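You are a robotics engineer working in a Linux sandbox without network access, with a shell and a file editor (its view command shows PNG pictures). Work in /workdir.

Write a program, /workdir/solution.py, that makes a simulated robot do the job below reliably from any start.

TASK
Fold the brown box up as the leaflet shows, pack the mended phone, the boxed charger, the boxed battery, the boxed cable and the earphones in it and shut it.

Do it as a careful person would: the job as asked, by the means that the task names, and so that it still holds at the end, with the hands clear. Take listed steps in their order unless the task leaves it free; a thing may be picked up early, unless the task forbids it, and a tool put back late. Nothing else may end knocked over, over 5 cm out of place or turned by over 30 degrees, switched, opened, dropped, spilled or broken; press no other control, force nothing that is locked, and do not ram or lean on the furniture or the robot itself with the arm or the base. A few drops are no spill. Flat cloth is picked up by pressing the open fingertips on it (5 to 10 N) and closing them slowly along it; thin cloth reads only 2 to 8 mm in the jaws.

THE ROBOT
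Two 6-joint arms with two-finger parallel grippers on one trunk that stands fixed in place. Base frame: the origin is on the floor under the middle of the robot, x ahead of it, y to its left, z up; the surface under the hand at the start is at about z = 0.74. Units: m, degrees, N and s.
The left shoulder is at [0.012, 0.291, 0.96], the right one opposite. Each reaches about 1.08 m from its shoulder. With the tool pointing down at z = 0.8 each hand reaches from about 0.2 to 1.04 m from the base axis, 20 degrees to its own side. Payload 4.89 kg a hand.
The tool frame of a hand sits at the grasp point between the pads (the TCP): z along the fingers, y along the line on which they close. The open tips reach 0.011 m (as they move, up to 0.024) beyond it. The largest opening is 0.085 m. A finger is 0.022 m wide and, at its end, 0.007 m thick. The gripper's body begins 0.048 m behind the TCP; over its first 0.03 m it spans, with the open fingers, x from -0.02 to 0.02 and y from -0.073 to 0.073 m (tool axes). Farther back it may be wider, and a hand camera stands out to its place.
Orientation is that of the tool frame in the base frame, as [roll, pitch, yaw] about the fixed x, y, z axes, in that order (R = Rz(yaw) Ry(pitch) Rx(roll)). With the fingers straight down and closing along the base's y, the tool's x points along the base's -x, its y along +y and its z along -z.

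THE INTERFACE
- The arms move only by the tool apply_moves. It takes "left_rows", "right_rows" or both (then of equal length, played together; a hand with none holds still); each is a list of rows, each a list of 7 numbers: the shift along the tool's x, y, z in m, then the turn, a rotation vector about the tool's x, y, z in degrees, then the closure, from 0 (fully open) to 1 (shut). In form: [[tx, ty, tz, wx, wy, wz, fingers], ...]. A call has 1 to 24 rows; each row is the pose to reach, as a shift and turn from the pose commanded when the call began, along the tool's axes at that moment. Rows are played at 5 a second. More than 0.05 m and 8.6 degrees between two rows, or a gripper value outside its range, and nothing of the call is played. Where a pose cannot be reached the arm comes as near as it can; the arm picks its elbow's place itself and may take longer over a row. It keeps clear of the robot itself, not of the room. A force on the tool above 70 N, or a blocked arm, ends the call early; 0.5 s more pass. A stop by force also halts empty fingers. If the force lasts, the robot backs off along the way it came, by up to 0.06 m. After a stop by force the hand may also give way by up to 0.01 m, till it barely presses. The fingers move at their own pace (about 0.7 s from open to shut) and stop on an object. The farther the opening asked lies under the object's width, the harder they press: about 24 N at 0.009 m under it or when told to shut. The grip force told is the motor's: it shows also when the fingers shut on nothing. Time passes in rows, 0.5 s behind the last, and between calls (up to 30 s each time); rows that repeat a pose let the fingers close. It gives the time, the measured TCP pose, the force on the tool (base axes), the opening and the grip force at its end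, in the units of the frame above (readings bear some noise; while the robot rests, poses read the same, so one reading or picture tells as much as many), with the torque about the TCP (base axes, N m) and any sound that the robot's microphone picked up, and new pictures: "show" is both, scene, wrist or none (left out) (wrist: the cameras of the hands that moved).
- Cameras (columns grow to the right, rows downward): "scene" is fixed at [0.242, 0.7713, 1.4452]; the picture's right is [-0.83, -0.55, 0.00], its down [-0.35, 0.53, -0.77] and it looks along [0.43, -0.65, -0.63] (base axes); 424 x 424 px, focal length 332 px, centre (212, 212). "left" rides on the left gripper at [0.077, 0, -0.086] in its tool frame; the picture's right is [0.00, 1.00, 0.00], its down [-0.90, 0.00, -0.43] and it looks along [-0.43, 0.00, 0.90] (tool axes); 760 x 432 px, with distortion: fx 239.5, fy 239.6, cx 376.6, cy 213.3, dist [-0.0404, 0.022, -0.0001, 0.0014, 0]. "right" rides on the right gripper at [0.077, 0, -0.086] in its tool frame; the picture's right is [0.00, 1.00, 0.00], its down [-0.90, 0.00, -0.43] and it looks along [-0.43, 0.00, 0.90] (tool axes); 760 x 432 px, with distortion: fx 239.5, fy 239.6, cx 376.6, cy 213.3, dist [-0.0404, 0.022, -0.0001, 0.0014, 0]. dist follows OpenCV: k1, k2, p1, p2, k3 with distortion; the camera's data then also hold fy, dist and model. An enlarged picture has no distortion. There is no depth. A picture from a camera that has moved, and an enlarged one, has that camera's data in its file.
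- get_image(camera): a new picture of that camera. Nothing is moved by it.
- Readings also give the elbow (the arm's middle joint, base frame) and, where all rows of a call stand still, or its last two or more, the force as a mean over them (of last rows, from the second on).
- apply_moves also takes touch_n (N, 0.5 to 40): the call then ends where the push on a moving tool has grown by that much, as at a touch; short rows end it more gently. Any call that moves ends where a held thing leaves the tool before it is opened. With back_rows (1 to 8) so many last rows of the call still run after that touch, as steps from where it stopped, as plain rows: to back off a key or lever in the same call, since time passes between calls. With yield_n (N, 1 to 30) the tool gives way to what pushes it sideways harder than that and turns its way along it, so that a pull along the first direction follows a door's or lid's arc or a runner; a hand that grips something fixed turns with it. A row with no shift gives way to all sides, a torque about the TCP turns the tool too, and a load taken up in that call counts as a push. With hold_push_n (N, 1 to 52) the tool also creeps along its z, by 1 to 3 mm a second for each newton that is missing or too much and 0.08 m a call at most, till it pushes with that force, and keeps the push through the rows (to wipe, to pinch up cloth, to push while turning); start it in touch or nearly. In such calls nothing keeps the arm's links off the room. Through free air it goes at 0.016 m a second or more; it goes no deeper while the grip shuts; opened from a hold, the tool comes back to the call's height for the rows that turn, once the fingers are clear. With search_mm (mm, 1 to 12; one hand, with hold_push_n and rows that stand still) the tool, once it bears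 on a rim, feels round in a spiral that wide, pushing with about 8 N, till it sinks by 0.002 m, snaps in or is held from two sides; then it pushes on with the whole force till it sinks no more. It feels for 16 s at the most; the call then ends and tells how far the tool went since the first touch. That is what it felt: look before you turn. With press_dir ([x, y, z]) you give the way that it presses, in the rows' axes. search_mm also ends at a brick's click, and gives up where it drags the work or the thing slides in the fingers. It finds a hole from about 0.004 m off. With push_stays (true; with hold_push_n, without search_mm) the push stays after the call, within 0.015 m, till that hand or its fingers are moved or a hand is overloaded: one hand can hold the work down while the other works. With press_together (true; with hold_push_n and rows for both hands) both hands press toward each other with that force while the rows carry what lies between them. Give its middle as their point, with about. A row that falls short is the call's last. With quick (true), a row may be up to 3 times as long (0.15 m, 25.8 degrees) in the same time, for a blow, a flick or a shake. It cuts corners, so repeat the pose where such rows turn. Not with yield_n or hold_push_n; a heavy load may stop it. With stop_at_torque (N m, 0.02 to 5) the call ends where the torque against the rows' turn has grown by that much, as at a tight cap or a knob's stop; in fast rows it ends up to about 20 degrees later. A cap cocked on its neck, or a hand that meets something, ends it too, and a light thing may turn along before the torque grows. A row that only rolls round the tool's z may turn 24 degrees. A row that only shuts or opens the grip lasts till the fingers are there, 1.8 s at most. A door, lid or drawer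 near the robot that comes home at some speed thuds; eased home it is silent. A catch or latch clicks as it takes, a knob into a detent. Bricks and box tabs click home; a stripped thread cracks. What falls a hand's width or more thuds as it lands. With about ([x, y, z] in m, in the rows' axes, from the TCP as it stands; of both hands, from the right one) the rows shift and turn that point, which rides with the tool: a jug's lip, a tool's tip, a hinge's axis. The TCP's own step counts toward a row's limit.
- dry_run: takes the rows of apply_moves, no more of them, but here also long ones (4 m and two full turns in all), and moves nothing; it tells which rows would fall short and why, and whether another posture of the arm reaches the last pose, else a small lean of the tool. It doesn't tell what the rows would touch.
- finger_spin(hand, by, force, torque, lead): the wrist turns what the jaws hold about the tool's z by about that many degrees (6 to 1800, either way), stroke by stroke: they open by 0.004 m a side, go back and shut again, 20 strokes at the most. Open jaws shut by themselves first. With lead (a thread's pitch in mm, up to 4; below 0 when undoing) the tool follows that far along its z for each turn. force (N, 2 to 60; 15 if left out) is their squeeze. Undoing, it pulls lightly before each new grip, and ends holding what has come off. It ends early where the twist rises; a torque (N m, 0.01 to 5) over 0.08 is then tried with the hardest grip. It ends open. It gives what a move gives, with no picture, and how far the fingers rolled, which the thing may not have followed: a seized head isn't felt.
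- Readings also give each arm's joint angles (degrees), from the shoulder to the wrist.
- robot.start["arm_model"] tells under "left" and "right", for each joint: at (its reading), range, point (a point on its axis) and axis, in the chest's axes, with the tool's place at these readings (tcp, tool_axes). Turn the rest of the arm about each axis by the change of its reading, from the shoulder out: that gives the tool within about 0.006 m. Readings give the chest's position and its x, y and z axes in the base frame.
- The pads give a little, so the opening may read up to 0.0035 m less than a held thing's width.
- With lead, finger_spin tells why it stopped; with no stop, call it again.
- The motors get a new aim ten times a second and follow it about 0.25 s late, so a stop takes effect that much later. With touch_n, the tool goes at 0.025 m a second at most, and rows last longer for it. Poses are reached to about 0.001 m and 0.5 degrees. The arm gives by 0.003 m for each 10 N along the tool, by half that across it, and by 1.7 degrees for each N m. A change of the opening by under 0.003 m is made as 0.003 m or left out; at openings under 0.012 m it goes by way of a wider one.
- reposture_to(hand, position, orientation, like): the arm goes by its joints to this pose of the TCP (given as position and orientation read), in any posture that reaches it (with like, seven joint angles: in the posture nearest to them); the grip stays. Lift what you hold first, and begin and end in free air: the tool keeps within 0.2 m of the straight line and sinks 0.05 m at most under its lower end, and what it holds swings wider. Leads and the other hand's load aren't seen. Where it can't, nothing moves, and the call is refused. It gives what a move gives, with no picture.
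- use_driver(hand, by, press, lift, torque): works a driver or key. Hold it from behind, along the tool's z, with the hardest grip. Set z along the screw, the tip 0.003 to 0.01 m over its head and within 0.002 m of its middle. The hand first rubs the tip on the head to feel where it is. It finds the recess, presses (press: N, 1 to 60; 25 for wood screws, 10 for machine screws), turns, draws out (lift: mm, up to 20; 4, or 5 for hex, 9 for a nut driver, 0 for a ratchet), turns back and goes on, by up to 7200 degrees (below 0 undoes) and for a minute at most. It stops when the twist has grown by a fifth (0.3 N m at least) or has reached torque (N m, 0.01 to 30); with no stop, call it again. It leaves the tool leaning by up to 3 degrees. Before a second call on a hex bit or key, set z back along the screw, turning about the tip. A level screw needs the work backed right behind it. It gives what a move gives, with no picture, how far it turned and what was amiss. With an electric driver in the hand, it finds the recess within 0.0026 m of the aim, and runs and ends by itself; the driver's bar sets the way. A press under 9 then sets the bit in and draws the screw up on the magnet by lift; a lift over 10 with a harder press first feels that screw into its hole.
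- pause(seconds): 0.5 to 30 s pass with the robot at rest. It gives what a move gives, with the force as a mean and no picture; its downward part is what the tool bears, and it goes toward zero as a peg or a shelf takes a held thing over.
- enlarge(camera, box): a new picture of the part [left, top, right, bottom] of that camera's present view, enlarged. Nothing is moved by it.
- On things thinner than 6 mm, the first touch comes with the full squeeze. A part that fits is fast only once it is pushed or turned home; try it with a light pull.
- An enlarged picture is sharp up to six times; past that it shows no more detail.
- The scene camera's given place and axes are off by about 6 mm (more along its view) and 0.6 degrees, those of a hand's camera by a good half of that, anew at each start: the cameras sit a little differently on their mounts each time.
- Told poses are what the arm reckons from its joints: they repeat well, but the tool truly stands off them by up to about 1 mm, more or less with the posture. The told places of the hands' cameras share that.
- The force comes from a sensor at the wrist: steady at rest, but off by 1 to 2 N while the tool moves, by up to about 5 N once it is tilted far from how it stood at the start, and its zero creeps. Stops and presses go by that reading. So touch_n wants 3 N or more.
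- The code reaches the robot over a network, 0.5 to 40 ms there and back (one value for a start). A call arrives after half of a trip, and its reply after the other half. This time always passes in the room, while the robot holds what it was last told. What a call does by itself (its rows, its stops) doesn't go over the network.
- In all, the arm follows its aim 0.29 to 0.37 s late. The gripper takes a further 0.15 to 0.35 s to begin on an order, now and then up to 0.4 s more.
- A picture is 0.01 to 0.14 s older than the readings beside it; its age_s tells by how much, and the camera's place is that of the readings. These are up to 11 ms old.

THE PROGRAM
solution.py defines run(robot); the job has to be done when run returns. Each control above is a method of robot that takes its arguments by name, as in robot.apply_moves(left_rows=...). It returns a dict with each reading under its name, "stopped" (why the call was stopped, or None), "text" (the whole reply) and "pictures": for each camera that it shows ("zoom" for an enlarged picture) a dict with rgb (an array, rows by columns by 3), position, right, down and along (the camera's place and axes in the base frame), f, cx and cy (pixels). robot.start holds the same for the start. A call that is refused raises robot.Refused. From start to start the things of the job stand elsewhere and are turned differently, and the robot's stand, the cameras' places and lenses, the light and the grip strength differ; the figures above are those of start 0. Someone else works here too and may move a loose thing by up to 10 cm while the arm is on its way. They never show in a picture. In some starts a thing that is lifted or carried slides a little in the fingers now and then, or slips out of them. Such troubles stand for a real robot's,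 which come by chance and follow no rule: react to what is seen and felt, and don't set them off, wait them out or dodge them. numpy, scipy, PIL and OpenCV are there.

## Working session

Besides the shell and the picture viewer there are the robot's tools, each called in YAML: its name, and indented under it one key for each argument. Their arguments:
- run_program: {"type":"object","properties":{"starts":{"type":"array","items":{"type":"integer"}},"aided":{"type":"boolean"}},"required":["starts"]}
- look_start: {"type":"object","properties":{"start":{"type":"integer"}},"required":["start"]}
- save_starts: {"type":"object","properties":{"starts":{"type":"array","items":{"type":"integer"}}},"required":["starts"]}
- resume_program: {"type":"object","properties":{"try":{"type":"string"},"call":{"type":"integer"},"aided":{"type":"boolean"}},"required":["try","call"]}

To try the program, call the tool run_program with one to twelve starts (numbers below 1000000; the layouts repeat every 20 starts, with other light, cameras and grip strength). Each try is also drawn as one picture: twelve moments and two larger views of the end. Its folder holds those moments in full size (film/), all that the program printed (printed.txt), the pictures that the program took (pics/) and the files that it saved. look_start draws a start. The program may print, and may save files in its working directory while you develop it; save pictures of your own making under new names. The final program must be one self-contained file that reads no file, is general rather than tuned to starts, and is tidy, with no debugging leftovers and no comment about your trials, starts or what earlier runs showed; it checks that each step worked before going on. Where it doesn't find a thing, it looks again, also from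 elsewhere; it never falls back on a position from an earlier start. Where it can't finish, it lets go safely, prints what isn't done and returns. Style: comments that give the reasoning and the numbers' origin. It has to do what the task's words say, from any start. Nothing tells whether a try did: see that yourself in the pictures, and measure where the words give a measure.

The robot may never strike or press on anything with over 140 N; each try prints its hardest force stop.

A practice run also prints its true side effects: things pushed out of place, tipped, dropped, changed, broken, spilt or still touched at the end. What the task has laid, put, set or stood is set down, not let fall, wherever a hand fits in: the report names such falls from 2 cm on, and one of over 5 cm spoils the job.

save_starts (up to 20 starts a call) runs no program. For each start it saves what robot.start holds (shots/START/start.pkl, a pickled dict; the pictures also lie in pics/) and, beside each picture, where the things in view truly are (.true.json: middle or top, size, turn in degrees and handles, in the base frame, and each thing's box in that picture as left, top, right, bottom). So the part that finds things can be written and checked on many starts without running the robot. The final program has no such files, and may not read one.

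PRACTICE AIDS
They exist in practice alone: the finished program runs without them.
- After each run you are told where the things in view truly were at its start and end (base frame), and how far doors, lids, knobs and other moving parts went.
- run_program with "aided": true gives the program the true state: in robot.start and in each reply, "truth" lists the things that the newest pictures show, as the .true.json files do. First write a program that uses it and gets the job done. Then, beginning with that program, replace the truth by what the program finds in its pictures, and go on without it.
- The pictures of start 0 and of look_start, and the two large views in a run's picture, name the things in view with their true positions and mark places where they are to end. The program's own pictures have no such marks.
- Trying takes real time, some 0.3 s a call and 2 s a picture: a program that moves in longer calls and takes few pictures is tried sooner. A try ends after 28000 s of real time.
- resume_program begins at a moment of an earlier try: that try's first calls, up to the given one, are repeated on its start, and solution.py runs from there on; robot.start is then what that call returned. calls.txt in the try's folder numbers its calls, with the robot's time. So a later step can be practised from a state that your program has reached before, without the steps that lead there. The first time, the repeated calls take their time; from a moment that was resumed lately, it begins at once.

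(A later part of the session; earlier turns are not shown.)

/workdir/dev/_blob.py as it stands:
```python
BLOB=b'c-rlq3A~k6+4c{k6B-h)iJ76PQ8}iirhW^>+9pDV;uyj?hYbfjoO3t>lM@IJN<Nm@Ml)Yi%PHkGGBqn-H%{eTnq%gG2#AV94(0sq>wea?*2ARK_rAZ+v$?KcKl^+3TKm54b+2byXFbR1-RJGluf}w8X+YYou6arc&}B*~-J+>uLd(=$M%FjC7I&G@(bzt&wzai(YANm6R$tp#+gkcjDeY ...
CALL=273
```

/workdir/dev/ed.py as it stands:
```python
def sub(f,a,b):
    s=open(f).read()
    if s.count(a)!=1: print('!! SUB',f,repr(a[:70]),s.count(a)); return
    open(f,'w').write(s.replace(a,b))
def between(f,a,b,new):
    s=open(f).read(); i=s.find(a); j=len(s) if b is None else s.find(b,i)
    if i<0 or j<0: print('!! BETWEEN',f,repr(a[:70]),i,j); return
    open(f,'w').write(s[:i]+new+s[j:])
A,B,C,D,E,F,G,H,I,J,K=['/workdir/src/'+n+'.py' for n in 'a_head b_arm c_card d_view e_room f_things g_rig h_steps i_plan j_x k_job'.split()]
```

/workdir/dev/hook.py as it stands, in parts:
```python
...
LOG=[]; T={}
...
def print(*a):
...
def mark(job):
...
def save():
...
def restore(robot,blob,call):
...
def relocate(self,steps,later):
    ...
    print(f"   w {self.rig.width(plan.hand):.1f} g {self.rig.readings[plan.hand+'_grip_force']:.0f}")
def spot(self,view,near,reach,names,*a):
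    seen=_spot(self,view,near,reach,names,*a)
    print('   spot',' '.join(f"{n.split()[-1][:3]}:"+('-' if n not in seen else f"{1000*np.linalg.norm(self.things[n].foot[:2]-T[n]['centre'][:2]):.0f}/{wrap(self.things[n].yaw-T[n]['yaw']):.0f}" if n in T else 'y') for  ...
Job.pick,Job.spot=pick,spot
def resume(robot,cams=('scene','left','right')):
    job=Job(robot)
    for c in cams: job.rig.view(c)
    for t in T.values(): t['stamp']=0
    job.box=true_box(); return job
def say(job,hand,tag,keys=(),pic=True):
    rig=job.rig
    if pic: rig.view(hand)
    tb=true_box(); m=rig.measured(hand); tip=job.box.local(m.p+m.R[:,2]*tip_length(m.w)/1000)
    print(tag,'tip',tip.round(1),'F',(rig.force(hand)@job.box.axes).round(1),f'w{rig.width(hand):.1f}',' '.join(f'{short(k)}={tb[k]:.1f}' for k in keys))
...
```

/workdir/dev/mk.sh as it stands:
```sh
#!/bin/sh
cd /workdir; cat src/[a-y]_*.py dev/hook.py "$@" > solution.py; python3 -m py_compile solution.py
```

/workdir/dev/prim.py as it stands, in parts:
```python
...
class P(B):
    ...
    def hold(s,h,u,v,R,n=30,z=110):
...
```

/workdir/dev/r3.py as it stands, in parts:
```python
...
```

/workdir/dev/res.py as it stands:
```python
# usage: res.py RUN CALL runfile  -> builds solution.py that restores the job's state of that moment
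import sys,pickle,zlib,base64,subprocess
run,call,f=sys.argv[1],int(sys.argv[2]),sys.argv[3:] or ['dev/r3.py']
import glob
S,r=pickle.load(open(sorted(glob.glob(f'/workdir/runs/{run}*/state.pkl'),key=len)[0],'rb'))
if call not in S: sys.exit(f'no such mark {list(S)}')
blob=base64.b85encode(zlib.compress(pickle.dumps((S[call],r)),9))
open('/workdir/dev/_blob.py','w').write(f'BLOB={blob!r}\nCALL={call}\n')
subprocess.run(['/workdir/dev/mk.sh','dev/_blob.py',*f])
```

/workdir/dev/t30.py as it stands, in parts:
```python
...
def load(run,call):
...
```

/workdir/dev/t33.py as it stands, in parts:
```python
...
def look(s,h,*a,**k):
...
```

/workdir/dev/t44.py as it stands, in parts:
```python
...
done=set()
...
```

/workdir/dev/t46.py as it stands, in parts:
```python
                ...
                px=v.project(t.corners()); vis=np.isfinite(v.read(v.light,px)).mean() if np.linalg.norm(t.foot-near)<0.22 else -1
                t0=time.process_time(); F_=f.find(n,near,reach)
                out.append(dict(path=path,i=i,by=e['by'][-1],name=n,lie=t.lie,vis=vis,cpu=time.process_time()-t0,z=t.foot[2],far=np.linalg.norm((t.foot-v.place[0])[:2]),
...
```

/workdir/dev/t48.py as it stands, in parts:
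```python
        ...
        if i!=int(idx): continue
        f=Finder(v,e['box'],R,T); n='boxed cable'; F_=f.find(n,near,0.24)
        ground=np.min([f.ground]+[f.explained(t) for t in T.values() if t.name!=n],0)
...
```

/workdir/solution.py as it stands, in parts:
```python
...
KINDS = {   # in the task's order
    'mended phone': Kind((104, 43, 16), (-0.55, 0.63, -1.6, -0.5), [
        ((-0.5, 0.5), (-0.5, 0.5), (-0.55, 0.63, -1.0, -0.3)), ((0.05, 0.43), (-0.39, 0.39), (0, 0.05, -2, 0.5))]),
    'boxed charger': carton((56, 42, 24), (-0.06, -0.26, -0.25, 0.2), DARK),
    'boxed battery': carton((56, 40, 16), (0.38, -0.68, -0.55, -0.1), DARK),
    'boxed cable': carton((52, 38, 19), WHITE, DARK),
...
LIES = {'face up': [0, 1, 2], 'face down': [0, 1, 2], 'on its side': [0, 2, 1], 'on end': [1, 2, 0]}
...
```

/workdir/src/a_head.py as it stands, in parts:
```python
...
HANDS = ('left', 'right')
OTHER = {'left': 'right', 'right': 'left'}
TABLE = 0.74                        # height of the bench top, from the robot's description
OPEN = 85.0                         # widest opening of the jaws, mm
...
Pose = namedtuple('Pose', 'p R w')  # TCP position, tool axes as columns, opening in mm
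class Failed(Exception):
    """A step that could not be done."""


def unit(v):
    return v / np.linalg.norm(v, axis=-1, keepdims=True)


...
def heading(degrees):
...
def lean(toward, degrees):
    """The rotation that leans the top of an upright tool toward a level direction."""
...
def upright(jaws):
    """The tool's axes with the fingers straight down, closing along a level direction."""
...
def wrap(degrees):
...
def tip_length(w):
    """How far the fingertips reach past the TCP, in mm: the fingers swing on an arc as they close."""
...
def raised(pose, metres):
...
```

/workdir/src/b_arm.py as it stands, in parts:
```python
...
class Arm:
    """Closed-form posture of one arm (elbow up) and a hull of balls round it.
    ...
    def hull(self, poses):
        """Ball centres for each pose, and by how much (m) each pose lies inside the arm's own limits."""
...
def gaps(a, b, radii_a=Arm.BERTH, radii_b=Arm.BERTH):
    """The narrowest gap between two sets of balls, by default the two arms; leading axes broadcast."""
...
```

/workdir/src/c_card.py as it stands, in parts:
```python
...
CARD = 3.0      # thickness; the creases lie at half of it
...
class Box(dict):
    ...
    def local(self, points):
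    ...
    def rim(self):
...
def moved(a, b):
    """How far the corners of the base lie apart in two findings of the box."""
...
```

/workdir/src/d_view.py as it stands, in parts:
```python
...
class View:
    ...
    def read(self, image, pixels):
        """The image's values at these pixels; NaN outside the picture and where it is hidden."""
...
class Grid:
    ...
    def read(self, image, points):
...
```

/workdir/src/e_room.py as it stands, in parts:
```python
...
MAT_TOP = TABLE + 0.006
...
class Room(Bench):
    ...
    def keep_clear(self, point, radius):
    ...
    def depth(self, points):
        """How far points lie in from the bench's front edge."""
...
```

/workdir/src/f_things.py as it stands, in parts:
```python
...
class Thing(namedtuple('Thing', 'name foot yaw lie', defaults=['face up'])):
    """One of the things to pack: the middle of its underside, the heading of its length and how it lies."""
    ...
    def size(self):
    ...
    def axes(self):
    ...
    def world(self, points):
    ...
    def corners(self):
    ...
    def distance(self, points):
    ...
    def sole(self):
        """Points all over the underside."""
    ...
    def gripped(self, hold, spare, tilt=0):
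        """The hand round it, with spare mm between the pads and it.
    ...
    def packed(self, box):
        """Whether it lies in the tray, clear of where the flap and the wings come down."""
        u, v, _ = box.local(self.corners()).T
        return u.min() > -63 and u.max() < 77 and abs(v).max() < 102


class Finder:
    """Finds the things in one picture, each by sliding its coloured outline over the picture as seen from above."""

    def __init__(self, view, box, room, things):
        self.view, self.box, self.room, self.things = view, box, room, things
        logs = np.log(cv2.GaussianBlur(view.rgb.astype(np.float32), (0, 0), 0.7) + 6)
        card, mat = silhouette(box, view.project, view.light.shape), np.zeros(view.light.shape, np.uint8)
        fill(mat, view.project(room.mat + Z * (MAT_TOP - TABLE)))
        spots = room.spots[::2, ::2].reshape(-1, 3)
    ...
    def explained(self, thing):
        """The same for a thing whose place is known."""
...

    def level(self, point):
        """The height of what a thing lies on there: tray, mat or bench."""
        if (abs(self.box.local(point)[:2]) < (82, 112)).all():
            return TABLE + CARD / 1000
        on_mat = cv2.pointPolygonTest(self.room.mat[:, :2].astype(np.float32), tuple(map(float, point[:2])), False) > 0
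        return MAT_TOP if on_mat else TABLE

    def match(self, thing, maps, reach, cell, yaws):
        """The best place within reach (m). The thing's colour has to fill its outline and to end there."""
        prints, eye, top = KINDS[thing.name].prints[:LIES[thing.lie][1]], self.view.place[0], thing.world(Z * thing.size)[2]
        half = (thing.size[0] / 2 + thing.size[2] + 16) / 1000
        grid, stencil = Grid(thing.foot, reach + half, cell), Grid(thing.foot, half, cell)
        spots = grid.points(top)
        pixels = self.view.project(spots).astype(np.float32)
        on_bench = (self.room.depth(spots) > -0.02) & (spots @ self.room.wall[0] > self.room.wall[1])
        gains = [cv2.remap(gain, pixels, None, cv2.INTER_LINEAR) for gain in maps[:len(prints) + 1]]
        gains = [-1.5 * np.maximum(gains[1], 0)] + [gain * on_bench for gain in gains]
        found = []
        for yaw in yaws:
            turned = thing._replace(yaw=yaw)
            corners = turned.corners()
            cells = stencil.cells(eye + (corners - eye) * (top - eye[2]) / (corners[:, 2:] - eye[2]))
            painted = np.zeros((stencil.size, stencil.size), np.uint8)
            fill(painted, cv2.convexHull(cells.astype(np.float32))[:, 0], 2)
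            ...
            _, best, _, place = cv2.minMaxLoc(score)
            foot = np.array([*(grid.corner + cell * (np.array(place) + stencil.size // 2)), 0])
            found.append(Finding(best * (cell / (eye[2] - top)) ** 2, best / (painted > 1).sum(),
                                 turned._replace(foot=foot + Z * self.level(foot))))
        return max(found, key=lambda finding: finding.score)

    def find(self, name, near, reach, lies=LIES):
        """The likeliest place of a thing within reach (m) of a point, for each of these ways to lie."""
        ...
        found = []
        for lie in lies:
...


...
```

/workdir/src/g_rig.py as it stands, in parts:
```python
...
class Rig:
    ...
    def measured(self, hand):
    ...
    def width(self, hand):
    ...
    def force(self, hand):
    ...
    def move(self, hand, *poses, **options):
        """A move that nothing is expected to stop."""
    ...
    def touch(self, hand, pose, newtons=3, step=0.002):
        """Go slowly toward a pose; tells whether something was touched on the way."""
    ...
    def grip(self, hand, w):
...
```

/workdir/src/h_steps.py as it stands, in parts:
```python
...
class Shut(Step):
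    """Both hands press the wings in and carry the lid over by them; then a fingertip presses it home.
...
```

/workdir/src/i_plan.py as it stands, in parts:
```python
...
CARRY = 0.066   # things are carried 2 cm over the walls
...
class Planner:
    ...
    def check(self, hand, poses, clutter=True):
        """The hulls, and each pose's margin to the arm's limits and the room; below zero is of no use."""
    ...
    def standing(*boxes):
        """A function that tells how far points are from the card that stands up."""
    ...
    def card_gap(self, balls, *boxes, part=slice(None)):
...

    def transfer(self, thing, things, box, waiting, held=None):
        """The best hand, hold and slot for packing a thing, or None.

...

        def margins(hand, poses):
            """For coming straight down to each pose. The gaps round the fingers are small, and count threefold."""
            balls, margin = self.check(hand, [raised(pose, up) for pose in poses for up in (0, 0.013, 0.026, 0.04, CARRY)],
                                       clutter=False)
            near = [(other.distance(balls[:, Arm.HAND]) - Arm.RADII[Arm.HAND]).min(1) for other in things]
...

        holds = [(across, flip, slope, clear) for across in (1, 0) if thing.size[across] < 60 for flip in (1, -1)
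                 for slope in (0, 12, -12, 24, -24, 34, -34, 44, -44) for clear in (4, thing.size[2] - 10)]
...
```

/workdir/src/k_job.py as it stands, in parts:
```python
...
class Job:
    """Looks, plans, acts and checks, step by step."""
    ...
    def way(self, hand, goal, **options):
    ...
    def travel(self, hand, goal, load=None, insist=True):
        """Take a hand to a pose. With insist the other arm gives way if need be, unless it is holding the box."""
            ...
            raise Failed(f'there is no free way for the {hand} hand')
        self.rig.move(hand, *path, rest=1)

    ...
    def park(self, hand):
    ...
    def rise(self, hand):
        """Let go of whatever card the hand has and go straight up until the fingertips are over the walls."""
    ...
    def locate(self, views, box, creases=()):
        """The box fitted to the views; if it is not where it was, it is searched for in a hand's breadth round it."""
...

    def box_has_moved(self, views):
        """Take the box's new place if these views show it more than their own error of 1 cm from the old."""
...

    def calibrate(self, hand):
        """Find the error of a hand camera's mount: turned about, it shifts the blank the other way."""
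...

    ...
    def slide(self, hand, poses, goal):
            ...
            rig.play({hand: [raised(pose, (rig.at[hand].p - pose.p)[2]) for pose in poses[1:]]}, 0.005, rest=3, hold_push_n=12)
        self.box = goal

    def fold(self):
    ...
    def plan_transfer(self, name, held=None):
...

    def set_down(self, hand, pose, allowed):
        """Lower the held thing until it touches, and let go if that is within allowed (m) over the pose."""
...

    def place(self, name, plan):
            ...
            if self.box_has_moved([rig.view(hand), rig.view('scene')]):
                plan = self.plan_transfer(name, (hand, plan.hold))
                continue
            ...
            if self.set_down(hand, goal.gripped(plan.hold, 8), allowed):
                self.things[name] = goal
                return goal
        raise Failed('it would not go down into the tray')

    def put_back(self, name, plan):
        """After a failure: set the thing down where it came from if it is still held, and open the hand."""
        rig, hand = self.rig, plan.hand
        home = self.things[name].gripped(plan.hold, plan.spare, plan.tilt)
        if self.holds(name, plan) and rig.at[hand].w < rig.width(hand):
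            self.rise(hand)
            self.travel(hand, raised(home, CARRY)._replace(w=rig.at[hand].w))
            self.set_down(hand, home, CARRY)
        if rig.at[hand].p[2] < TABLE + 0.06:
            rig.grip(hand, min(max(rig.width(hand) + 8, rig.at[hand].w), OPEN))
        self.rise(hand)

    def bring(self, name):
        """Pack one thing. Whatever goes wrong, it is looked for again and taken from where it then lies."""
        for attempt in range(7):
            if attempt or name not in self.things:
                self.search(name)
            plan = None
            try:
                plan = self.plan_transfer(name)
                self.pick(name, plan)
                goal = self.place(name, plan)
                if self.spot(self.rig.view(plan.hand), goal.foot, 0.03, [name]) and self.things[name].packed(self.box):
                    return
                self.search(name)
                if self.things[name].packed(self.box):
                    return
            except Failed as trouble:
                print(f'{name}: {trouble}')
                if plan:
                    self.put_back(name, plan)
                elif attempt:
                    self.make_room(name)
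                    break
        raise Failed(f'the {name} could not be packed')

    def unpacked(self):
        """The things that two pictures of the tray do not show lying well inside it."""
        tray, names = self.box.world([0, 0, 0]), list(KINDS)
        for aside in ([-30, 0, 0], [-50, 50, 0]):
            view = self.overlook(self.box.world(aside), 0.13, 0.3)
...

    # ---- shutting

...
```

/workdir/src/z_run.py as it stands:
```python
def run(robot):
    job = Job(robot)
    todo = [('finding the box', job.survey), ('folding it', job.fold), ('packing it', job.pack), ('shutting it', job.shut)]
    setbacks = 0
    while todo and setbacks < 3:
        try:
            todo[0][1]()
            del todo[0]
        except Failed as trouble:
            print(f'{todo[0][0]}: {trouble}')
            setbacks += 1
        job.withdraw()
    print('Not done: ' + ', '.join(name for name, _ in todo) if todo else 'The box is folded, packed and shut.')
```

```bash
cd /workdir && cat dev/t30.py | head -30; python3 - <<'E'
import pickle
for run,a,b in (('088_start25',329,335),('088_start39',297,303),('088_start36',356,361)):
    C=pickle.load(open(f'/workdir/runs/{run}/calls.pkl','rb'))
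    for c in C:
        if a<=c[0]<=b:
            g=[l for l in c[6].splitlines() if l.startswith('right_grip') or 'heard' in l]
            print(run,c[0],c[1],{h:(p[0].round(3).tolist(),round(float(p[2]),1)) for h,p in c[2].items()},c[5]['right'][0].round(3),(c[4] or '')[:40],g)
E
```

```text
exec(open('/workdir/dev/core.py').read())
def load(run,call):
    S,r=pickle.load(open(sorted(glob.glob(f'/workdir/runs/{run}*/state.pkl'),key=len)[0],'rb')); s=S[call]
    arms={h:Arm.__new__(Arm) for h in HANDS}
    for h in HANDS: arms[h].__dict__.update(s['arms'][h])
    R=Room.__new__(Room); R.front,R.wall,R.mat=r['front'],r['wall'],r['mat']; R.tall=cKDTree(r['tall']); R.grid=Grid([0,0],1,1); R.grid.__dict__.update(r['grid'])
    R.spots=R.grid.points(); c=r['free']; R.free=(ndimage.distance_transform_edt(~c)-ndimage.distance_transform_edt(c))*R.grid.cell
    return Planner(arms,R),Box(s['box']),s
if __name__=='__main__':
    P,box,s=load('069_start10',259)
    st=BackWall(); plan=P.plan(st,box); print(plan)
    pin=P.arms[OTHER[plan.hand]].hull([pinning(box,plan.pin)])[0][0]
    def g(pose,tag):
        b=P.arms[plan.hand].hull([pose])[0][0]; d=np.linalg.norm(b[:,None]-pin[None],axis=-1)-Arm.RADII[:,None]-Arm.RADII[None]
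        print(tag,round(d.min()*1000),np.unravel_index(d.argmin(),d.shape))
    for k in st.keys(box,plan.variant): g(k,'key')
    for a in np.linspace((2,3),(90,3),16): g(st.pinch(box,plan.variant,a),a)
088_start25 329 856.6 {'right': ([0.736, -0.365, 0.772], 58.0)} [ 0.735 -0.366  0.772]  ['right_grip_width: 0.058', 'right_grip_force: 0.1']
088_start25 330 858.7 {'right': ([0.736, -0.365, 0.772], 33.0)} [ 0.735 -0.366  0.772]  ['right_grip_width: 0.0377', 'right_grip_force: 7.6']
088_start25 331 860.6 {'right': ([0.736, -0.365, 0.787], 33.0)} [ 0.735 -0.366  0.787]  ['right_grip_width: 0.0377', 'right_grip_force: 8.7']
088_start25 332 862.4 {'right': ([0.736, -0.365, 0.838], 33.0)} [ 0.735 -0.366  0.838]  ['right_grip_width: 0.0377', 'right_grip_force: 8.7']
088_start25 333 865.0 {'right': ([0.578, 0.031, 0.835], 33.0)} [ 0.61  -0.049  0.836] stopped in row 10 (right hand): the held ['right_grip_width: 0.0336', 'right_grip_force: 0.1']
088_start25 334 866.1 {'right': ([0.61, -0.049, 0.845], 33.0)} [ 0.61  -0.049  0.845]  ['right_grip_width: 0.0336', 'right_grip_force: 0.0']
088_start25 335 869.0 {'right': ([0.736, -0.365, 0.838], 33.0)} [ 0.736 -0.366  0.838]  ['right_grip_width: 0.0336', 'right_grip_force: 0.1']
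088_start39 298 802.2 {'right': ([0.579, -0.243, 0.817], 63.0)} [ 0.578 -0.242  0.818]  ['right_grip_width: 0.0628', 'right_grip_force: 0.1']
088_start39 299 804.9 {'right': ([0.579, -0.243, 0.778], 63.0)} [ 0.579 -0.242  0.779]  ['right_grip_width: 0.0628', 'right_grip_force: 0.1']
088_start39 300 806.2 {'right': ([0.579, -0.243, 0.772], 63.0)} [ 0.579 -0.242  0.772]  ['right_grip_width: 0.0628', 'right_grip_force: 0.0']
088_start39 301 808.0 {'right': ([0.579, -0.243, 0.772], 34.0)} [ 0.579 -0.242  0.772]  ['right_grip_width: 0.034', 'right_grip_force: 0.0']
088_start39 302 809.9 {'right': ([0.579, -0.243, 0.772], 42.0)} [ 0.579 -0.242  0.772]  ['right_grip_width: 0.042', 'right_grip_force: 0.0']
088_start39 303 811.7 {'right': ([0.579, -0.243, 0.845], 42.0)} [ 0.578 -0.242  0.846]  ['right_grip_width: 0.042', 'right_grip_force: 0.0']
088_start36 356 935.2 {'right': ([0.828, -0.314, 0.77], 51.0)} [ 0.828 -0.314  0.77 ]  ['right_grip_width: 0.056', 'right_grip_force: 19.8']
088_start36 357 937.0 {'right': ([0.828, -0.314, 0.785], 51.0)} [ 0.828 -0.314  0.785]  ['right_grip_width: 0.056', 'right_grip_force: 20.3']
088_start36 358 938.6 {'right': ([0.828, -0.314, 0.836], 51.0)} [ 0.828 -0.314  0.836]  ['right_grip_width: 0.056', 'right_grip_force: 20.5']
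088_start36 359 940.1 {'right': ([0.703, 0.12, 0.833], 51.0)} [ 0.728 -0.206  0.835] stopped in row 5 (right hand): the held  ['right_grip_width: 0.0499', 'right_grip_force: 0.1']
088_start36 360 941.1 {'right': ([0.728, -0.206, 0.845], 51.0)} [ 0.728 -0.206  0.845]  ['right_grip_width: 0.0499', 'right_grip_force: 0.1']
088_start36 361 943.7 {'right': ([0.876, -0.342, 0.915], 85.0)} [ 0.876 -0.341  0.915]  ['right_grip_width: 0.0851', 'right_grip_force: 0.1']
```

```bash
cd /workdir && cat > dev/t50.py <<'E'
import sys
exec(open('dev/t30.py').read().split("if __name__")[0])
rng=np.random.default_rng(int(sys.argv[1]))
for run in sys.argv[2:]:
    S,_=pickle.load(open(f'runs/{run}/state.pkl','rb')); call=min(k for k,s in S.items() if len(s['things'])==5)
    P,box,s=load(run,call); TH={k:Thing(*v) for k,v in s['things'].items()}; N=list(KINDS)
    waiting={h:P.arms[h].hull([P.rest(h,box)])[0][0] for h in HANDS}; out=[]; n=0
    while n<14:
        k=rng.integers(5); th=TH[N[k]]; th=th._replace(foot=th.foot+rng.uniform(.04,.1)*heading(rng.uniform(0,360)))
        rest=[TH[m] for m in N[k+1:]]
        if any(o.distance(th.sole()).min()<0.005 for o in rest) or P.room.depth(th.corners()).min()<0 or (th.corners()@P.room.wall[0]-P.room.wall[1]).min()<0.005: continue
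        if P.standing(box)(th.corners()).min()<0.004: continue
        n+=1
        if P.transfer(th,[],box,waiting) is None: out.append(f"{N[k][-5:]} wall {1000*(th.foot@P.room.wall[0]-P.room.wall[1]):.0f} card {1000*P.standing(box)(th.corners()).min():.0f} far {np.linalg.norm((th.foot-P.arms['right'].base)[:2]):.2f}")
    print(run,'wall gaps',[int(1000*(t.foot@P.room.wall[0]-P.room.wall[1])) for t in TH.values()],out,flush=True)
E
export OPENBLAS_NUM_THREADS=1; time (python3 dev/t50.py 0 088_start2{0,4,5,6,7,8} 077_start{1,2,3} & python3 dev/t50.py 1 088_start3{0,2,3,5,6,9} 077_start{9,14,17}; wait)
```

```text
088_start20 wall gaps [276, 234, 337, 217, 321] []
088_start30 wall gaps [100, 154, 220, 225, 291] []
088_start32 wall gaps [281, 281, 180, 257, 155] []
088_start33 wall gaps [158, 143, 248, 154, 259] []
088_start24 wall gaps [175, 260, 276, 351, 366] []
088_start35 wall gaps [346, 305, 226, 243, 166] []
088_start25 wall gaps [262, 254, 155, 222, 123] []
088_start26 wall gaps [287, 193, 220, 104, 132] []
088_start36 wall gaps [182, 272, 273, 364, 364] ['phone wall 122 card 148 far 0.71']
088_start27 wall gaps [282, 231, 161, 162, 93] []
088_start39 wall gaps [344, 252, 261, 161, 171] []
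088_start28 wall gaps [258, 170, 229, 95, 156] []
077_start9 wall gaps [139, 232, 188, 317, 270] []
077_start1 wall gaps [335, 243, 289, 161, 207] ['cable wall 147 card 148 far 1.11']
077_start14 wall gaps [283, 241, 163, 181, 103] []
077_start2 wall gaps [277, 285, 181, 268, 164] []
077_start3 wall gaps [255, 172, 245, 106, 179] []
077_start17 wall gaps [332, 238, 275, 153, 190] []
real	4m9.433s
user	7m56.940s
sys	0m6.165s
```

```bash
cd /workdir && cat > /tmp/e.py <<'E'
exec(open('/workdir/dev/ed.py').read())
# ---- things
sub(F,'''        u, v, _ = box.local(self.corners()).T
        return u.min() > -63 and u.max() < 77 and abs(v).max() < 102''','''        u, v, z = box.local(self.corners()).T
        return u.min() > -63 and u.max() < 77 and abs(v).max() < 102 and z.max() < 44''')
sub(F,"Whether it lies in the tray, clear of where the flap and the wings come down.","Whether it lies in the tray, clear of where the lid, its flap and its wings come down.")
between(F,"    def level(self","    def match(",'''    def grounded(self, thing, point):
        """The thing at this place, on what lies there: another thing, the tray, the mat or the bench."""
        foot = np.array([*point[:2], TABLE])
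        if (abs(self.box.local(foot)[:2]) < (82, 112)).all():
            foot[2] += CARD / 1000
        elif cv2.pointPolygonTest(self.room.mat[:, :2].astype(np.float32), tuple(map(float, foot[:2])), False) > 0:
            foot[2] = MAT_TOP
        for other in self.things.values():
            if other.name != thing.name and other.distance(foot + 0.005 * Z) == 0:
                foot[2] += other.size[2] / 1000
        return thing._replace(foot=foot)

''')
sub(F,'''            foot = np.array([*(grid.corner + cell * (np.array(place) + stencil.size // 2)), 0])
            found.append(Finding(best * (cell / (eye[2] - top)) ** 2, best / (painted > 1).sum(),
                                 turned._replace(foot=foot + Z * self.level(foot))))
''','''            found.append(Finding(best * (cell / (eye[2] - top)) ** 2, best / (painted > 1).sum(),
                                 self.grounded(turned, grid.corner + cell * (np.array(place) + stencil.size // 2))))
''')
between(F,"    def find(self, name",None,'''    def find(self, name, near, reach, lie):
        """The likeliest place of a thing that lies this way, within reach (m) of a point."""
        ground = np.min([self.ground] + [self.explained(thing) for thing in self.things.values() if thing.name != name], 0)
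        maps = [np.minimum(ground - unlike, 6 * ~self.fingers).astype(np.float32) for unlike in self.maps(name)]
        thing = self.grounded(Thing(name, near, 0, lie), near)
        thing = self.match(thing, maps, reach, 0.002, range(0, 360, 10)).thing
        thing = self.match(thing, maps, 0.016, 0.001, thing.yaw + np.r_[-8:9:4, 172:189:4]).thing
        return self.match(thing, maps, 0.003, 0.0005, thing.yaw + np.arange(-3, 3.1, 1))

''')
sub(F,"class Finder:",'''# By how much a thing fits its pixels better than what would lie behind it: summed over them, and for each of them.
Finding = namedtuple('Finding', 'score gain thing')
# A thing in full view gains 3 to 5 of the possible 6, and chance patterns up to 2. The white carton on the pale
# bench may gain no more than those, so a faint finding has to do once nothing better is seen anywhere.
CLEARLY, FAINTLY = 2.4, 1.2


class Finder:''')
# ---- planner
between(I,"        def margins(hand, poses):\n            \"\"\"For coming","        holds = [",'''        def margins(hand, poses):
            return self.descents(hand, poses, things, box, waiting)

''')
sub(I,"    def transfer(self,",'''    def descents(self, hand, poses, things, box, waiting):
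        """The margin for coming straight down to each pose. The gaps round the fingers are small, and count threefold."""
        balls, margin = self.check(hand, [raised(pose, up) for pose in poses for up in (0, 0.013, 0.026, 0.04, CARRY)],
                                   clutter=False)
        near = [(other.distance(balls[:, Arm.HAND]) - Arm.RADII[Arm.HAND]).min(1) for other in things]
        margin = np.min([margin, gaps(balls, waiting[OTHER[hand]]),
                         3 * np.min([self.card_gap(balls, box), *near], 0) - 0.004], 0)
        return np.minimum(margin.reshape(len(poses), -1).min(1), 0.02)

    def toppling(self, thing, things, box, waiting):
        """A hand and the poses in which its shut fingertips tip a standing thing onto its broad face, or None."""
        _, thick, high = thing.size
        best = None
        for hand, side, flip, slope in itertools.product(HANDS, (1, -1), (1, -1), (0, 20, -20)):
            R = lean(thing.axes[:, 0], slope) @ upright(flip * thing.axes[:, 1])
            poses = [Pose(thing.world([0, side * y, high - 9]) - R[:, 2] * tip_length(0) / 1000, R, 0.0)
                     for y in (-thick / 2 - 18, 0, thick / 2 + 12)]
            margin = self.descents(hand, poses, things, box, waiting).min()
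            landing = thing.world([[x * thing.size[0], side * (thick / 2 + k * high), 15] for x in (-0.5, 0, 0.5) for k in (0.5, 1)])
            room = np.min([self.standing(box)(landing), self.room.depth(landing), *(other.distance(landing) for other in things)])
            score = margin + min(room, 0.03) - abs(slope) / 5000
            if margin > 0 and (best is None or score > best[0]):
                best = (score, hand, poses)
        return best and best[1:]

    def transfer(self,''')
# ---- job
sub(K,"        self.rig.move(hand, *path, rest=1)","        self.rig.move(hand, *path, step=0.04 if load is None else 0.025, rest=1)")
between(K,"    def box_has_moved","    def calibrate",'''    def note_place(self, box):
        """The box has come to lie elsewhere, and what is packed has gone along."""
        self.things.update({name: thing._replace(foot=box.world(self.box.local(thing.foot)),
                                                 yaw=thing.yaw + box['yaw'] - self.box['yaw'])
                            for name, thing in self.things.items() if thing.packed(self.box)})
        self.box = box

    def box_has_moved(self, views):
        """Take the box's new place if these views show it more than their own error of 1 cm from the old."""
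        box, share = self.locate(views, self.box)
        if share < 0.6 or moved(box, self.box) < 0.01:
            return False
        self.note_place(box)
        return True

''')
sub(K,"        self.box = goal\n","        self.note_place(goal)\n")
between(K,"    def spot(self","    def set_down",'''    def finder(self, view):
        return Finder(view, self.box, self.planner.room, self.things)

    def spot(self, view, near, reach, names, least=CLEARLY):
        """Note where these things lie if the view shows them near a point; returns the names of those that it does."""
        finder, seen = self.finder(view), []
        for name in names:
            finding = finder.find(name, near, reach, self.things[name].lie if name in self.things else 'face up')
            if finding.gain > least:
                self.things[name] = finding.thing
                seen.append(name)
        return seen

    def overlook(self, target, reach=0.13, height=0.28, views=()):
        """A picture of the bench round a point, by the hand that is nearer."""
        hand = min(HANDS, key=lambda hand: np.linalg.norm(self.rig.arms[hand].base - target))
        self.park(OTHER[hand])
        return self.look(hand, target + Z * height, target,
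                         np.array([target + reach * heading(way) for way in range(0, 360, 30)] + [target]), views=views)

    def seek(self, name, place):
        """The finding of a thing round this place, however it lies, that a second picture bears out; or None.

        Chance patterns and wrong ways to lie put it elsewhere when they are seen from elsewhere.
        """
        view = self.overlook(place)
        if np.linalg.norm(place - self.box.world([0, 0, 0])) < 0.1:
            self.box_has_moved([view])
        self.spot(view, place, 0.24, [other for other in KINDS if other != name])
        finder = self.finder(view)
        best = max((finder.find(name, place, 0.24, lie) for lie in LIES), key=lambda finding: finding.score * (finding.gain > FAINTLY))
        if best.gain <= FAINTLY:
            return None
        finders = finder, self.finder(self.overlook(best.thing.foot, 0.04, 0.2, [view]))
        agreed = []
        for lie in LIES:
            one, two = (finder.find(name, best.thing.foot, 0.04, lie) for finder in finders)
            if min(one.gain, two.gain) > FAINTLY / 2 and np.linalg.norm(one.thing.foot - two.thing.foot) < 0.015:
                # Part of a thing that lies face up may pass for the whole of it lying otherwise, by up to a tenth.
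                agreed.append(two._replace(score=(one.score + two.score) * (1.1 if lie == 'face up' else 1)))
        return max(agreed, key=lambda finding: finding.score, default=None)

    def search(self, name):
        """Look for a thing, and note the others on the way: where it was, on the mat, in the tray, and all round."""
        mat, tray = self.planner.room.mat.mean(0), self.box.world([0, 0, 0])
        places = [self.things.pop(name).foot] if name in self.things else []
        places += [mat, tray, (mat + tray) / 2] + [middle + 0.16 * heading(way) for middle in (mat, tray) for way in (45, 225, 135, 315)]
        best = Finding(0, FAINTLY, None)
        for place in places:
            best = max(best, self.seek(name, place) or best, key=lambda finding: finding.gain)
            if best.gain > CLEARLY:
                break
        if best.thing is None:
            raise Failed(f'the {name} was not found')
        self.things[name] = best.thing

    def planned(self, way, name, *more):
        """What the planner makes of a thing among the others, with the other hand in its waiting place."""
        waiting = {hand: self.rig.arms[hand].hull([self.planner.rest(hand, self.box)])[0][0] for hand in HANDS}
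        plan = way(self.things[name], [thing for thing in self.things.values() if thing.name != name], self.box, waiting, *more)
        if plan is None:
            raise NoRoom('no hand has room for it')
        return plan

    def make_room(self, name):
        """If a thing has come to lie close beside the box or under its lid, slide the box away from it."""
        foot = self.things[name].foot
        if (abs(self.box.local(foot)[:2]) < (82, 112)).all() or np.linalg.norm((self.box.rim() - foot)[:, :2], axis=1).min() > 0.09:
            return False
        for thing in self.things.values():
            if not thing.packed(self.box):
                self.planner.room.keep_clear(thing.foot, 0.09 if thing.name == name else 0.04)
        self.relocate([Shut()], [])
        return True

    def topple(self, name):
        """A thing that a fall has left standing would keep the lid open, so it is tipped over first."""
        hand, poses = self.planned(self.planner.toppling, name)
        self.park(OTHER[hand])
        self.travel(hand, raised(poses[0], CARRY))
        if not self.rig.touch(hand, poses[0], 4, 0.004):
            self.rig.touch(hand, poses[-1], 6, 0.003)
        self.rise(hand)

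    def approach(self, name):
        """Go to just over a thing and take a last look, since it may have been moved. Returns the plan for it."""
        for _ in range(3):
            plan, seen = self.planned(self.planner.transfer, name), self.things[name]
            self.park(OTHER[plan.hand])
            self.travel(plan.hand, raised(seen.gripped(plan.hold, plan.spare, plan.tilt), CARRY))
            if not self.spot(self.rig.view(plan.hand), seen.foot, 0.04, [name], FAINTLY):
                raise Failed('it is no longer where it was')
            # The outline is the same either way round.
            thing = self.things[name] = self.things[name]._replace(yaw=seen.yaw + wrap(2 * (self.things[name].yaw - seen.yaw)) / 2)
            if np.linalg.norm(thing.corners() - seen.corners(), axis=1).max() < 0.015:
                return plan
        raise Failed('it lies differently in every picture')

    def holds(self, name, plan):
        """Empty jaws reach the opening asked without force. The pads give, and a carton does too."""
        return (self.rig.readings[plan.hand + '_grip_force'] > 3
                and abs(self.rig.width(plan.hand) - self.things[name].size[plan.hold[0]]) < 7)

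    def pick(self, name, plan):
        rig, hand, thing = self.rig, plan.hand, self.things[name]
        pose = thing.gripped(plan.hold, plan.spare, plan.tilt)
        rig.move(hand, raised(pose, 0.045), step=0.015)
        if rig.touch(hand, raised(pose, 0.006), 4, 0.004) or rig.touch(hand, pose, 4) and rig.measured(hand).p[2] > pose.p[2] + 0.005:
            raise Failed('the fingers came down on something')
        # Cartons get the least squeeze that the jaws have; the phone is heavier and can take more. The nearly
        # square carton may be 4 mm narrower than it was taken for.
        for narrower in (0, 4):
            rig.grip(hand, thing.size[plan.hold[0]] - narrower - (9 if thing.size[0] > 100 else 5))
            if self.holds(name, plan):
                break
        else:
            raise Failed('the fingers did not close on it as they should')
        rig.move(hand, raised(rig.at[hand], 0.015), step=0.004, rest=2)
        rig.move(hand, raised(pose, CARRY)._replace(w=rig.at[hand].w), step=0.012)
        if not self.holds(name, plan):
            raise Failed('it slipped out')

''')
sub(K,"plan = self.plan_transfer(name, (hand, plan.hold))","plan = self.planned(self.planner.transfer, name, (hand, plan.hold))")
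sub(K,"""                self.things[name] = goal
                return goal
""","""                self.things[name] = goal
                return
""")
between(K,"    def put_back","    # ---- shutting",'''    def put_back(self, name, plan):
        """After a failure: set the thing down where it came from if it is still held, and open the hand."""
        rig, hand, thing = self.rig, plan.hand, self.things[name]
        if self.holds(name, plan):
            home = thing.gripped(plan.hold, plan.spare, plan.tilt)
            self.rise(hand)
            self.travel(hand, raised(home, CARRY)._replace(w=rig.at[hand].w))
            self.set_down(hand, home, CARRY)
        else:
            self.things[name] = thing._replace(foot=rig.at[hand].p * [1, 1, 0] + Z * TABLE)   # where to look first
        if rig.at[hand].p[2] < TABLE + 0.06:
            rig.grip(hand, min(max(rig.width(hand) + 8, rig.at[hand].w), OPEN))
        self.rise(hand)

    def shows_packed(self, view, name):
        return (name in self.things and self.spot(view, self.things[name].foot, 0.03, [name], FAINTLY)
                and self.things[name].packed(self.box))

    def bring(self, name):
        """Pack one thing. Whatever goes wrong, it is looked for again and taken from where it then lies."""
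        for attempt in range(7):
            if attempt or name not in self.things:
                self.search(name)
            plan = None
            try:
                if self.things[name].lie not in ('face up', 'face down'):
                    self.topple(name)
                    continue
                plan = self.approach(name)
                self.pick(name, plan)
                self.place(name, plan)
                if self.shows_packed(self.rig.view(plan.hand), name):
                    return
            except Failed as trouble:
                print(f'{name}: {trouble}')
                if plan:
                    self.put_back(name, plan)
                elif isinstance(trouble, NoRoom) and attempt and not self.make_room(name):
                    break   # there may be room once its neighbours are packed
        raise Failed(f'the {name} could not be packed')

    def unpacked(self):
        """The things that two pictures of the tray do not show lying well inside it."""
        names = list(KINDS)
        for aside in ([-30, 0, 0], [-50, 50, 0]):
            view = self.overlook(self.box.world(aside), height=0.3)
            self.box_has_moved([view])
            names = [name for name in names if not self.shows_packed(view, name)]
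            if not names:
                break
        return names

    def pack(self):
        mat = self.planner.room.mat.mean(0)
        self.spot(self.overlook(mat), mat, 0.24, KINDS)
        names = [name for name in KINDS if name not in self.things or not self.things[name].packed(self.box)]
        for _ in range(3):
            for name in names:
                try:
                    self.bring(name)
                except Failed as trouble:
                    print(trouble)
            names = self.unpacked()
            if not names:
                return
        raise Failed('not in the box: ' + ', '.join(names))

''')
sub(A,'''    """A step that could not be done."""
''','''    """A step that could not be done."""


class NoRoom(Failed):
    """A step that no hand has room for."""
''')
for f in ('/workdir/src/z_run.py','/workdir/dev/r3.py'):
    sub(f,"            del todo[0]\n","            todo, setbacks = todo[1:], 0\n")
sub('/workdir/dev/hook.py',"Job.pick,Job.spot=pick,spot","""Job.pick,Job.spot=pick,spot
_search,_topple=Job.search,Job.topple
def tell(job,name):
    t=job.things.get(name); q=T.get(name)
    return f"{name.split()[-1]} {t.lie} {t.foot.round(3)} {t.yaw:.0f}"+(f" true {q['centre']} {q['yaw']:.0f} tilt {q.get('tilt')} age {len(LOG)-1-q['stamp']}" if q else '')
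def search(self,name):
    print(f"{self.rig.readings['t']:.0f} {mark(self)} search {name}"); _search(self,name); print('   found',tell(self,name))
def topple(self,name):
    print('   topple'); _topple(self,name)
Job.search,Job.topple=search,topple""")
sub('/workdir/dev/hook.py',"    print('   spot',","    if len(names)!=4: print('   spot',")
sub('/workdir/dev/t46.py',"F_=f.find(n,near,reach)","F_=[f.find(n,near,reach,l) for l in LIES]")
sub('/workdir/dev/t48.py',"F_=f.find(n,near,0.24)","F_=[f.find(n,near,0.24,l) for l in LIES]")
E
python3 /tmp/e.py; cat > dev/x8.py <<'E'
def run(robot):
    job=restore(robot,BLOB,CALL); job.things={}
    try: job.pack(); print('packed')
    except Failed as e: print(e)
    finally: save()
E
python3 dev/res.py 089_start25 430 dev/x8.py; grep -n "plan_transfer\|\.level(" src/*.py
```

```text
(no output)
```

```bash
cd /workdir && cat > /tmp/e.py <<'E'
exec(open('/workdir/dev/ed.py').read())
sub(K,"""                if self.shows_packed(self.rig.view(plan.hand), name):
""","""                if (self.shows_packed(self.rig.view(plan.hand), name)
                        or self.shows_packed(self.overlook(self.things[name].foot, 0.05), name)):
""")
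E
python3 /tmp/e.py; python3 dev/res.py 089_start25 430 dev/x8.py; tail -2 runs/089_start25/calls.txt
```

```text
429 1151.2 s apply_moves
430 1151.2 s get_image
```

resume_program:
  try: "089_start25"
  call: 430
  aided: true

```text
start 25: the program ran to its end; ended at 1795 s after 282 calls; force stops 0; side effects: none; picture: runs/090_start25/film.png
truly, at the start (base frame, m): brown box middle [0.616, -0.017, 0.741], turned -66.0 degrees; mended phone middle [0.558, -0.322, 0.754], turned -109.0 degrees; brown box inside top [0.618, -0.016, 0.743], turned -66.0 degrees; boxed charger middle [0.651, -0.331, 0.758], turned -116.0 degrees; boxed battery middle [0.613, -0.429, 0.754], turned -107.0 degrees; boxed cable middle [0.735, -0.364, 0.755], turned -110.0 degrees; earphones middle [0.696, -0.462, 0.755], turned -118.0 degrees; brown box left side middle [0.562, 0.106, 0.741], turned to 0.0 degrees (shut 90.0, open 0.0); brown box left front ear middle [0.465, 0.062, 0.741], turned to -0.0 degrees (shut 90.0, open 0.0); brown box front wall middle [0.521, -0.059, 0.741], turned to -0.0 degrees (shut 90.0, open 0.0); brown box wall top middle [0.497, -0.07, 0.741], turned to -0.0 degrees (shut 90.0, open 0.0); brown box inner wall middle [0.474, -0.08, 0.741], turned to -0.0 degrees (shut 90.0, open 0.0); brown box left back ear middle [0.657, 0.147, 0.741], turned to 0.0 degrees (shut 90.0, open 0.0); brown box back wall middle [0.712, 0.025, 0.741], turned to -0.0 degrees (shut 90.0, open 0.0); brown box right side middle [0.671, -0.14, 0.741], turned to 0.0 degrees (shut 90.0, open 0.0); brown box right front ear middle [0.573, -0.183, 0.741], turned to -0.0 degrees (shut 90.0, open 0.0)
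truly, at the end (base frame, m): brown box middle [0.625, -0.018, 0.741], turned -64.0 degrees; mended phone middle [0.646, 0.035, 0.751], turned -64.0 degrees; brown box inside top [0.626, -0.017, 0.743], turned -64.0 degrees; boxed charger middle [0.579, 0.03, 0.755], turned -63.0 degrees; boxed battery middle [0.684, -0.042, 0.751], turned -155.0 degrees; boxed cable middle [0.635, -0.089, 0.752], turned 117.0 degrees; earphones middle [0.701, -0.465, 0.768], turned -64.0 degrees; brown box wall top middle [0.554, -0.053, 0.787], turned to 88.4 degrees (shut 90.0, open 0.0); brown box inner wall middle [0.558, -0.051, 0.765], turned to 90.7 degrees (shut 90.0, open 0.0); brown box front wall middle [0.551, -0.054, 0.764], turned to 89.3 degrees (shut 90.0, open 0.0); brown box right side middle [0.674, -0.118, 0.764], turned to 89.4 degrees (shut 90.0, open 0.0); brown box left side middle [0.575, 0.082, 0.764], turned to 89.6 degrees (shut 90.0, open 0.0); brown box back wall middle [0.714, 0.026, 0.756], turned to 40.1 degrees (shut 90.0, open 0.0); brown box left back ear middle [0.659, 0.095, 0.764], turned to 85.4 degrees (shut 90.0, open 0.0); brown box lid middle [0.776, 0.057, 0.826], turned to 6.4 degrees (shut 90.0, open 0.0); brown box right lid wing middle [0.82, -0.051, 0.838], turned to 58.6 degrees (shut 90.0, open 0.0)
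truly, parts that move: brown box left side turns from 90 (shut) to 0 (open) degrees: 0 at the start, 0 to 89.6 on the way, 89.6 at the end; brown box left front ear turns from 90 (shut) to 0 (open) degrees: -0 at the start, -0 to 89.6 on the way, 89.6 at the end; brown box front wall turns from 90 (shut) to 0 (open) degrees: -0 at the start, -0 to 89.3 on the way, 89.3 at the end; brown box wall top turns from 90 (shut) to 0 (open) degrees: -0 at the start, -0 to 88.4 on the way, 88.4 at the end; brown box inner wall turns from 90 (shut) to 0 (open) degrees: -0 at the start, -0 to 90.7 on the way, 90.7 at the end; brown box left back ear turns from 90 (shut) to 0 (open) degrees: 0 at the start, 0 to 85.6 on the way, 85.4 at the end; brown box back wall turns from 90 (shut) to 0 (open) degrees: -0 at the start, -0 to 41.2 on the way, 40.1 at the end; brown box right side turns from 90 (shut) to 0 (open) degrees: 0 at the start, 0 to 89.4 on the way, 89.4 at the end
not in the box: earphones
```

```bash
cd /workdir; cat runs/090_start25/trace.txt | cut -c1-170 | head -110
```

```text
   spot pho:1/0 cha:13/-106 bat:- cab:- ear:-
   spot pho:1/0
1159 #434 mended phone right (1, 1, 0, 4) 20 t0 (46, 38, 270) score 30
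   w 42.9 g 18
   spot pho:1/0
   spot cha:24/-102
1192 #450 boxed charger right (0, -1, 0, 4) 20 t0 (-18, 0, 270) score 25
boxed charger: the fingers did not close on it as they should
1206 #457 search boxed charger
   found charger on end [ 0.642 -0.347  0.746] 152 true [0.641, -0.347, 0.774] 77 tilt 90 age 0
   topple
1228 #465 search boxed charger
   found charger face up [ 0.63  -0.375  0.746] 256 true [0.629, -0.375, 0.758] -103 tilt 0 age 0
   spot cha:2/0
1240 #471 boxed charger right (0, -1, 0, 4) 20 t0 (-18, 0, 270) score 26
boxed charger: the fingers came down on something
1245 #474 search boxed charger
   found charger face up [ 0.629 -0.375  0.746] 256 true [0.629, -0.375, 0.758] -103 tilt 0 age 0
   spot cha:2/-1
1258 #480 boxed charger right (0, -1, 0, 4) 20 t0 (-18, 0, 270) score 26
boxed charger: the fingers came down on something
1263 #483 search boxed charger
   found charger face up [ 0.629 -0.375  0.746] 256 true [0.629, -0.375, 0.758] -103 tilt 0 age 0
   spot cha:1/-1
1275 #489 boxed charger right (0, -1, 0, 4) 20 t0 (-18, 0, 270) score 26
boxed charger: the fingers came down on something
1280 #492 search boxed charger
   found charger face up [ 0.629 -0.376  0.746] 256 true [0.629, -0.375, 0.758] -103 tilt 0 age 0
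   spot cha:2/-1
1292 #498 boxed charger right (0, -1, 0, 4) 20 t0 (-18, 0, 270) score 26
boxed charger: the fingers came down on something
1297 #501 search boxed charger
   found charger face up [ 0.629 -0.375  0.746] 256 true [0.629, -0.375, 0.758] -103 tilt 0 age 0
   spot cha:1/-1
1309 #507 boxed charger right (0, -1, 0, 4) 20 t0 (-18, 0, 270) score 26
boxed charger: the fingers came down on something
the boxed charger could not be packed
1314 #510 search boxed battery
   found battery on its side [ 0.619 -0.432  0.746] 251 true [0.619, -0.432, 0.766] -108 tilt 90 age 0
   topple
1336 #518 search boxed battery
   found battery face up [ 0.646 -0.441  0.746] 253 true [0.646, -0.44, 0.754] -108 tilt 0 age 0
   spot bat:2/0
1354 #524 boxed battery right (1, 1, 24, np.int64(6)) 20 t0 (-18, -65, 270) score 24
boxed battery: the fingers came down on something
1359 #527 search boxed battery
   found battery face up [ 0.646 -0.441  0.746] 253 true [0.646, -0.44, 0.754] -108 tilt 0 age 0
   spot bat:2/0
1377 #533 boxed battery right (1, 1, 24, np.int64(6)) 20 t0 (-18, -65, 270) score 24
boxed battery: the fingers came down on something
1382 #536 search boxed battery
   found battery face up [ 0.646 -0.441  0.746] 253 true [0.646, -0.44, 0.754] -108 tilt 0 age 0
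   spot bat:2/0
1400 #542 boxed battery right (1, 1, 24, np.int64(6)) 20 t0 (-18, -65, 270) score 24
boxed battery: the fingers came down on something
1405 #545 search boxed battery
   found battery face up [ 0.645 -0.441  0.746] 253 true [0.646, -0.44, 0.754] -108 tilt 0 age 0
   spot bat:2/0
1423 #551 boxed battery right (1, 1, 24, np.int64(6)) 20 t0 (-18, -65, 270) score 24
boxed battery: the fingers came down on something
1428 #554 search boxed battery
   found battery face up [ 0.646 -0.441  0.746] 253 true [0.646, -0.44, 0.754] -108 tilt 0 age 0
   spot bat:2/0
1446 #560 boxed battery right (1, 1, 24, np.int64(6)) 20 t0 (-18, -65, 270) score 24
boxed battery: the fingers came down on something
1451 #563 search boxed battery
   found battery face up [ 0.646 -0.441  0.746] 253 true [0.646, -0.44, 0.754] -108 tilt 0 age 0
   spot bat:2/0
1470 #569 boxed battery right (1, 1, 24, np.int64(6)) 20 t0 (-18, -65, 270) score 24
boxed battery: the fingers came down on something
the boxed battery could not be packed
1475 #572 search boxed cable
   found cable on end [ 0.645 -0.209  0.74 ] 41 true [0.644, -0.21, 0.766] -151 tilt 90 age 0
   topple
1518 #587 search boxed cable
   found cable face down [ 0.668 -0.238  0.74 ] 129 true [0.644, -0.21, 0.766] -151 tilt 90 age 2
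   spot cab:37/-80
1540 #594 boxed cable right (1, 1, 0, 4) 20 t0 (-18, -65, 90) score 29
   w 37.7 g 8
   spot cab:1/0
1564 #608 search earphones
   found earphones on end [ 0.699 -0.465  0.746] 150 true [0.699, -0.464, 0.768] -71 tilt 90 age 0
   topple
earphones: no hand has room for it
1572 #612 search earphones
   found earphones on end [ 0.7   -0.465  0.746] 150 true [0.699, -0.464, 0.768] -71 tilt 90 age 0
   topple
earphones: no hand has room for it
the earphones could not be packed
   spot pho:1/0
   spot cha:-
   spot bat:-
   spot cab:0/-1
   spot ear:-
   spot cha:-
   spot bat:-
   spot ear:-
   spot cha:1/-1
1607 #624 boxed charger right (1, 1, 12, np.int64(14)) 20 t0 (-18, 65, 270) score 23
   w 42.0 g 8
   spot cha:3/0
   spot bat:1/0
1640 #641 boxed battery right (1, 1, 12, 4) 12 t-5 (-18, 0, 270) score 1
   stop 1651.3 stopped in row 5 (right hand): the held thing left the tool; the comma
boxed battery: the right hand was stopped: stopped in row 5 (right hand): the held thing left the tool; the commanded pose is now the measured one
1652 #648 search boxed battery
   found battery face up [ 0.649 -0.439  0.746] 244 true [0.649, -0.439, 0.754] -115 tilt 0 age 0
   spot bat:2/-1
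1670 #654 boxed battery right (0, -1, 24, 4) 20 t0 (48, -44, 180) score 1
   w 56.0 g 20
```

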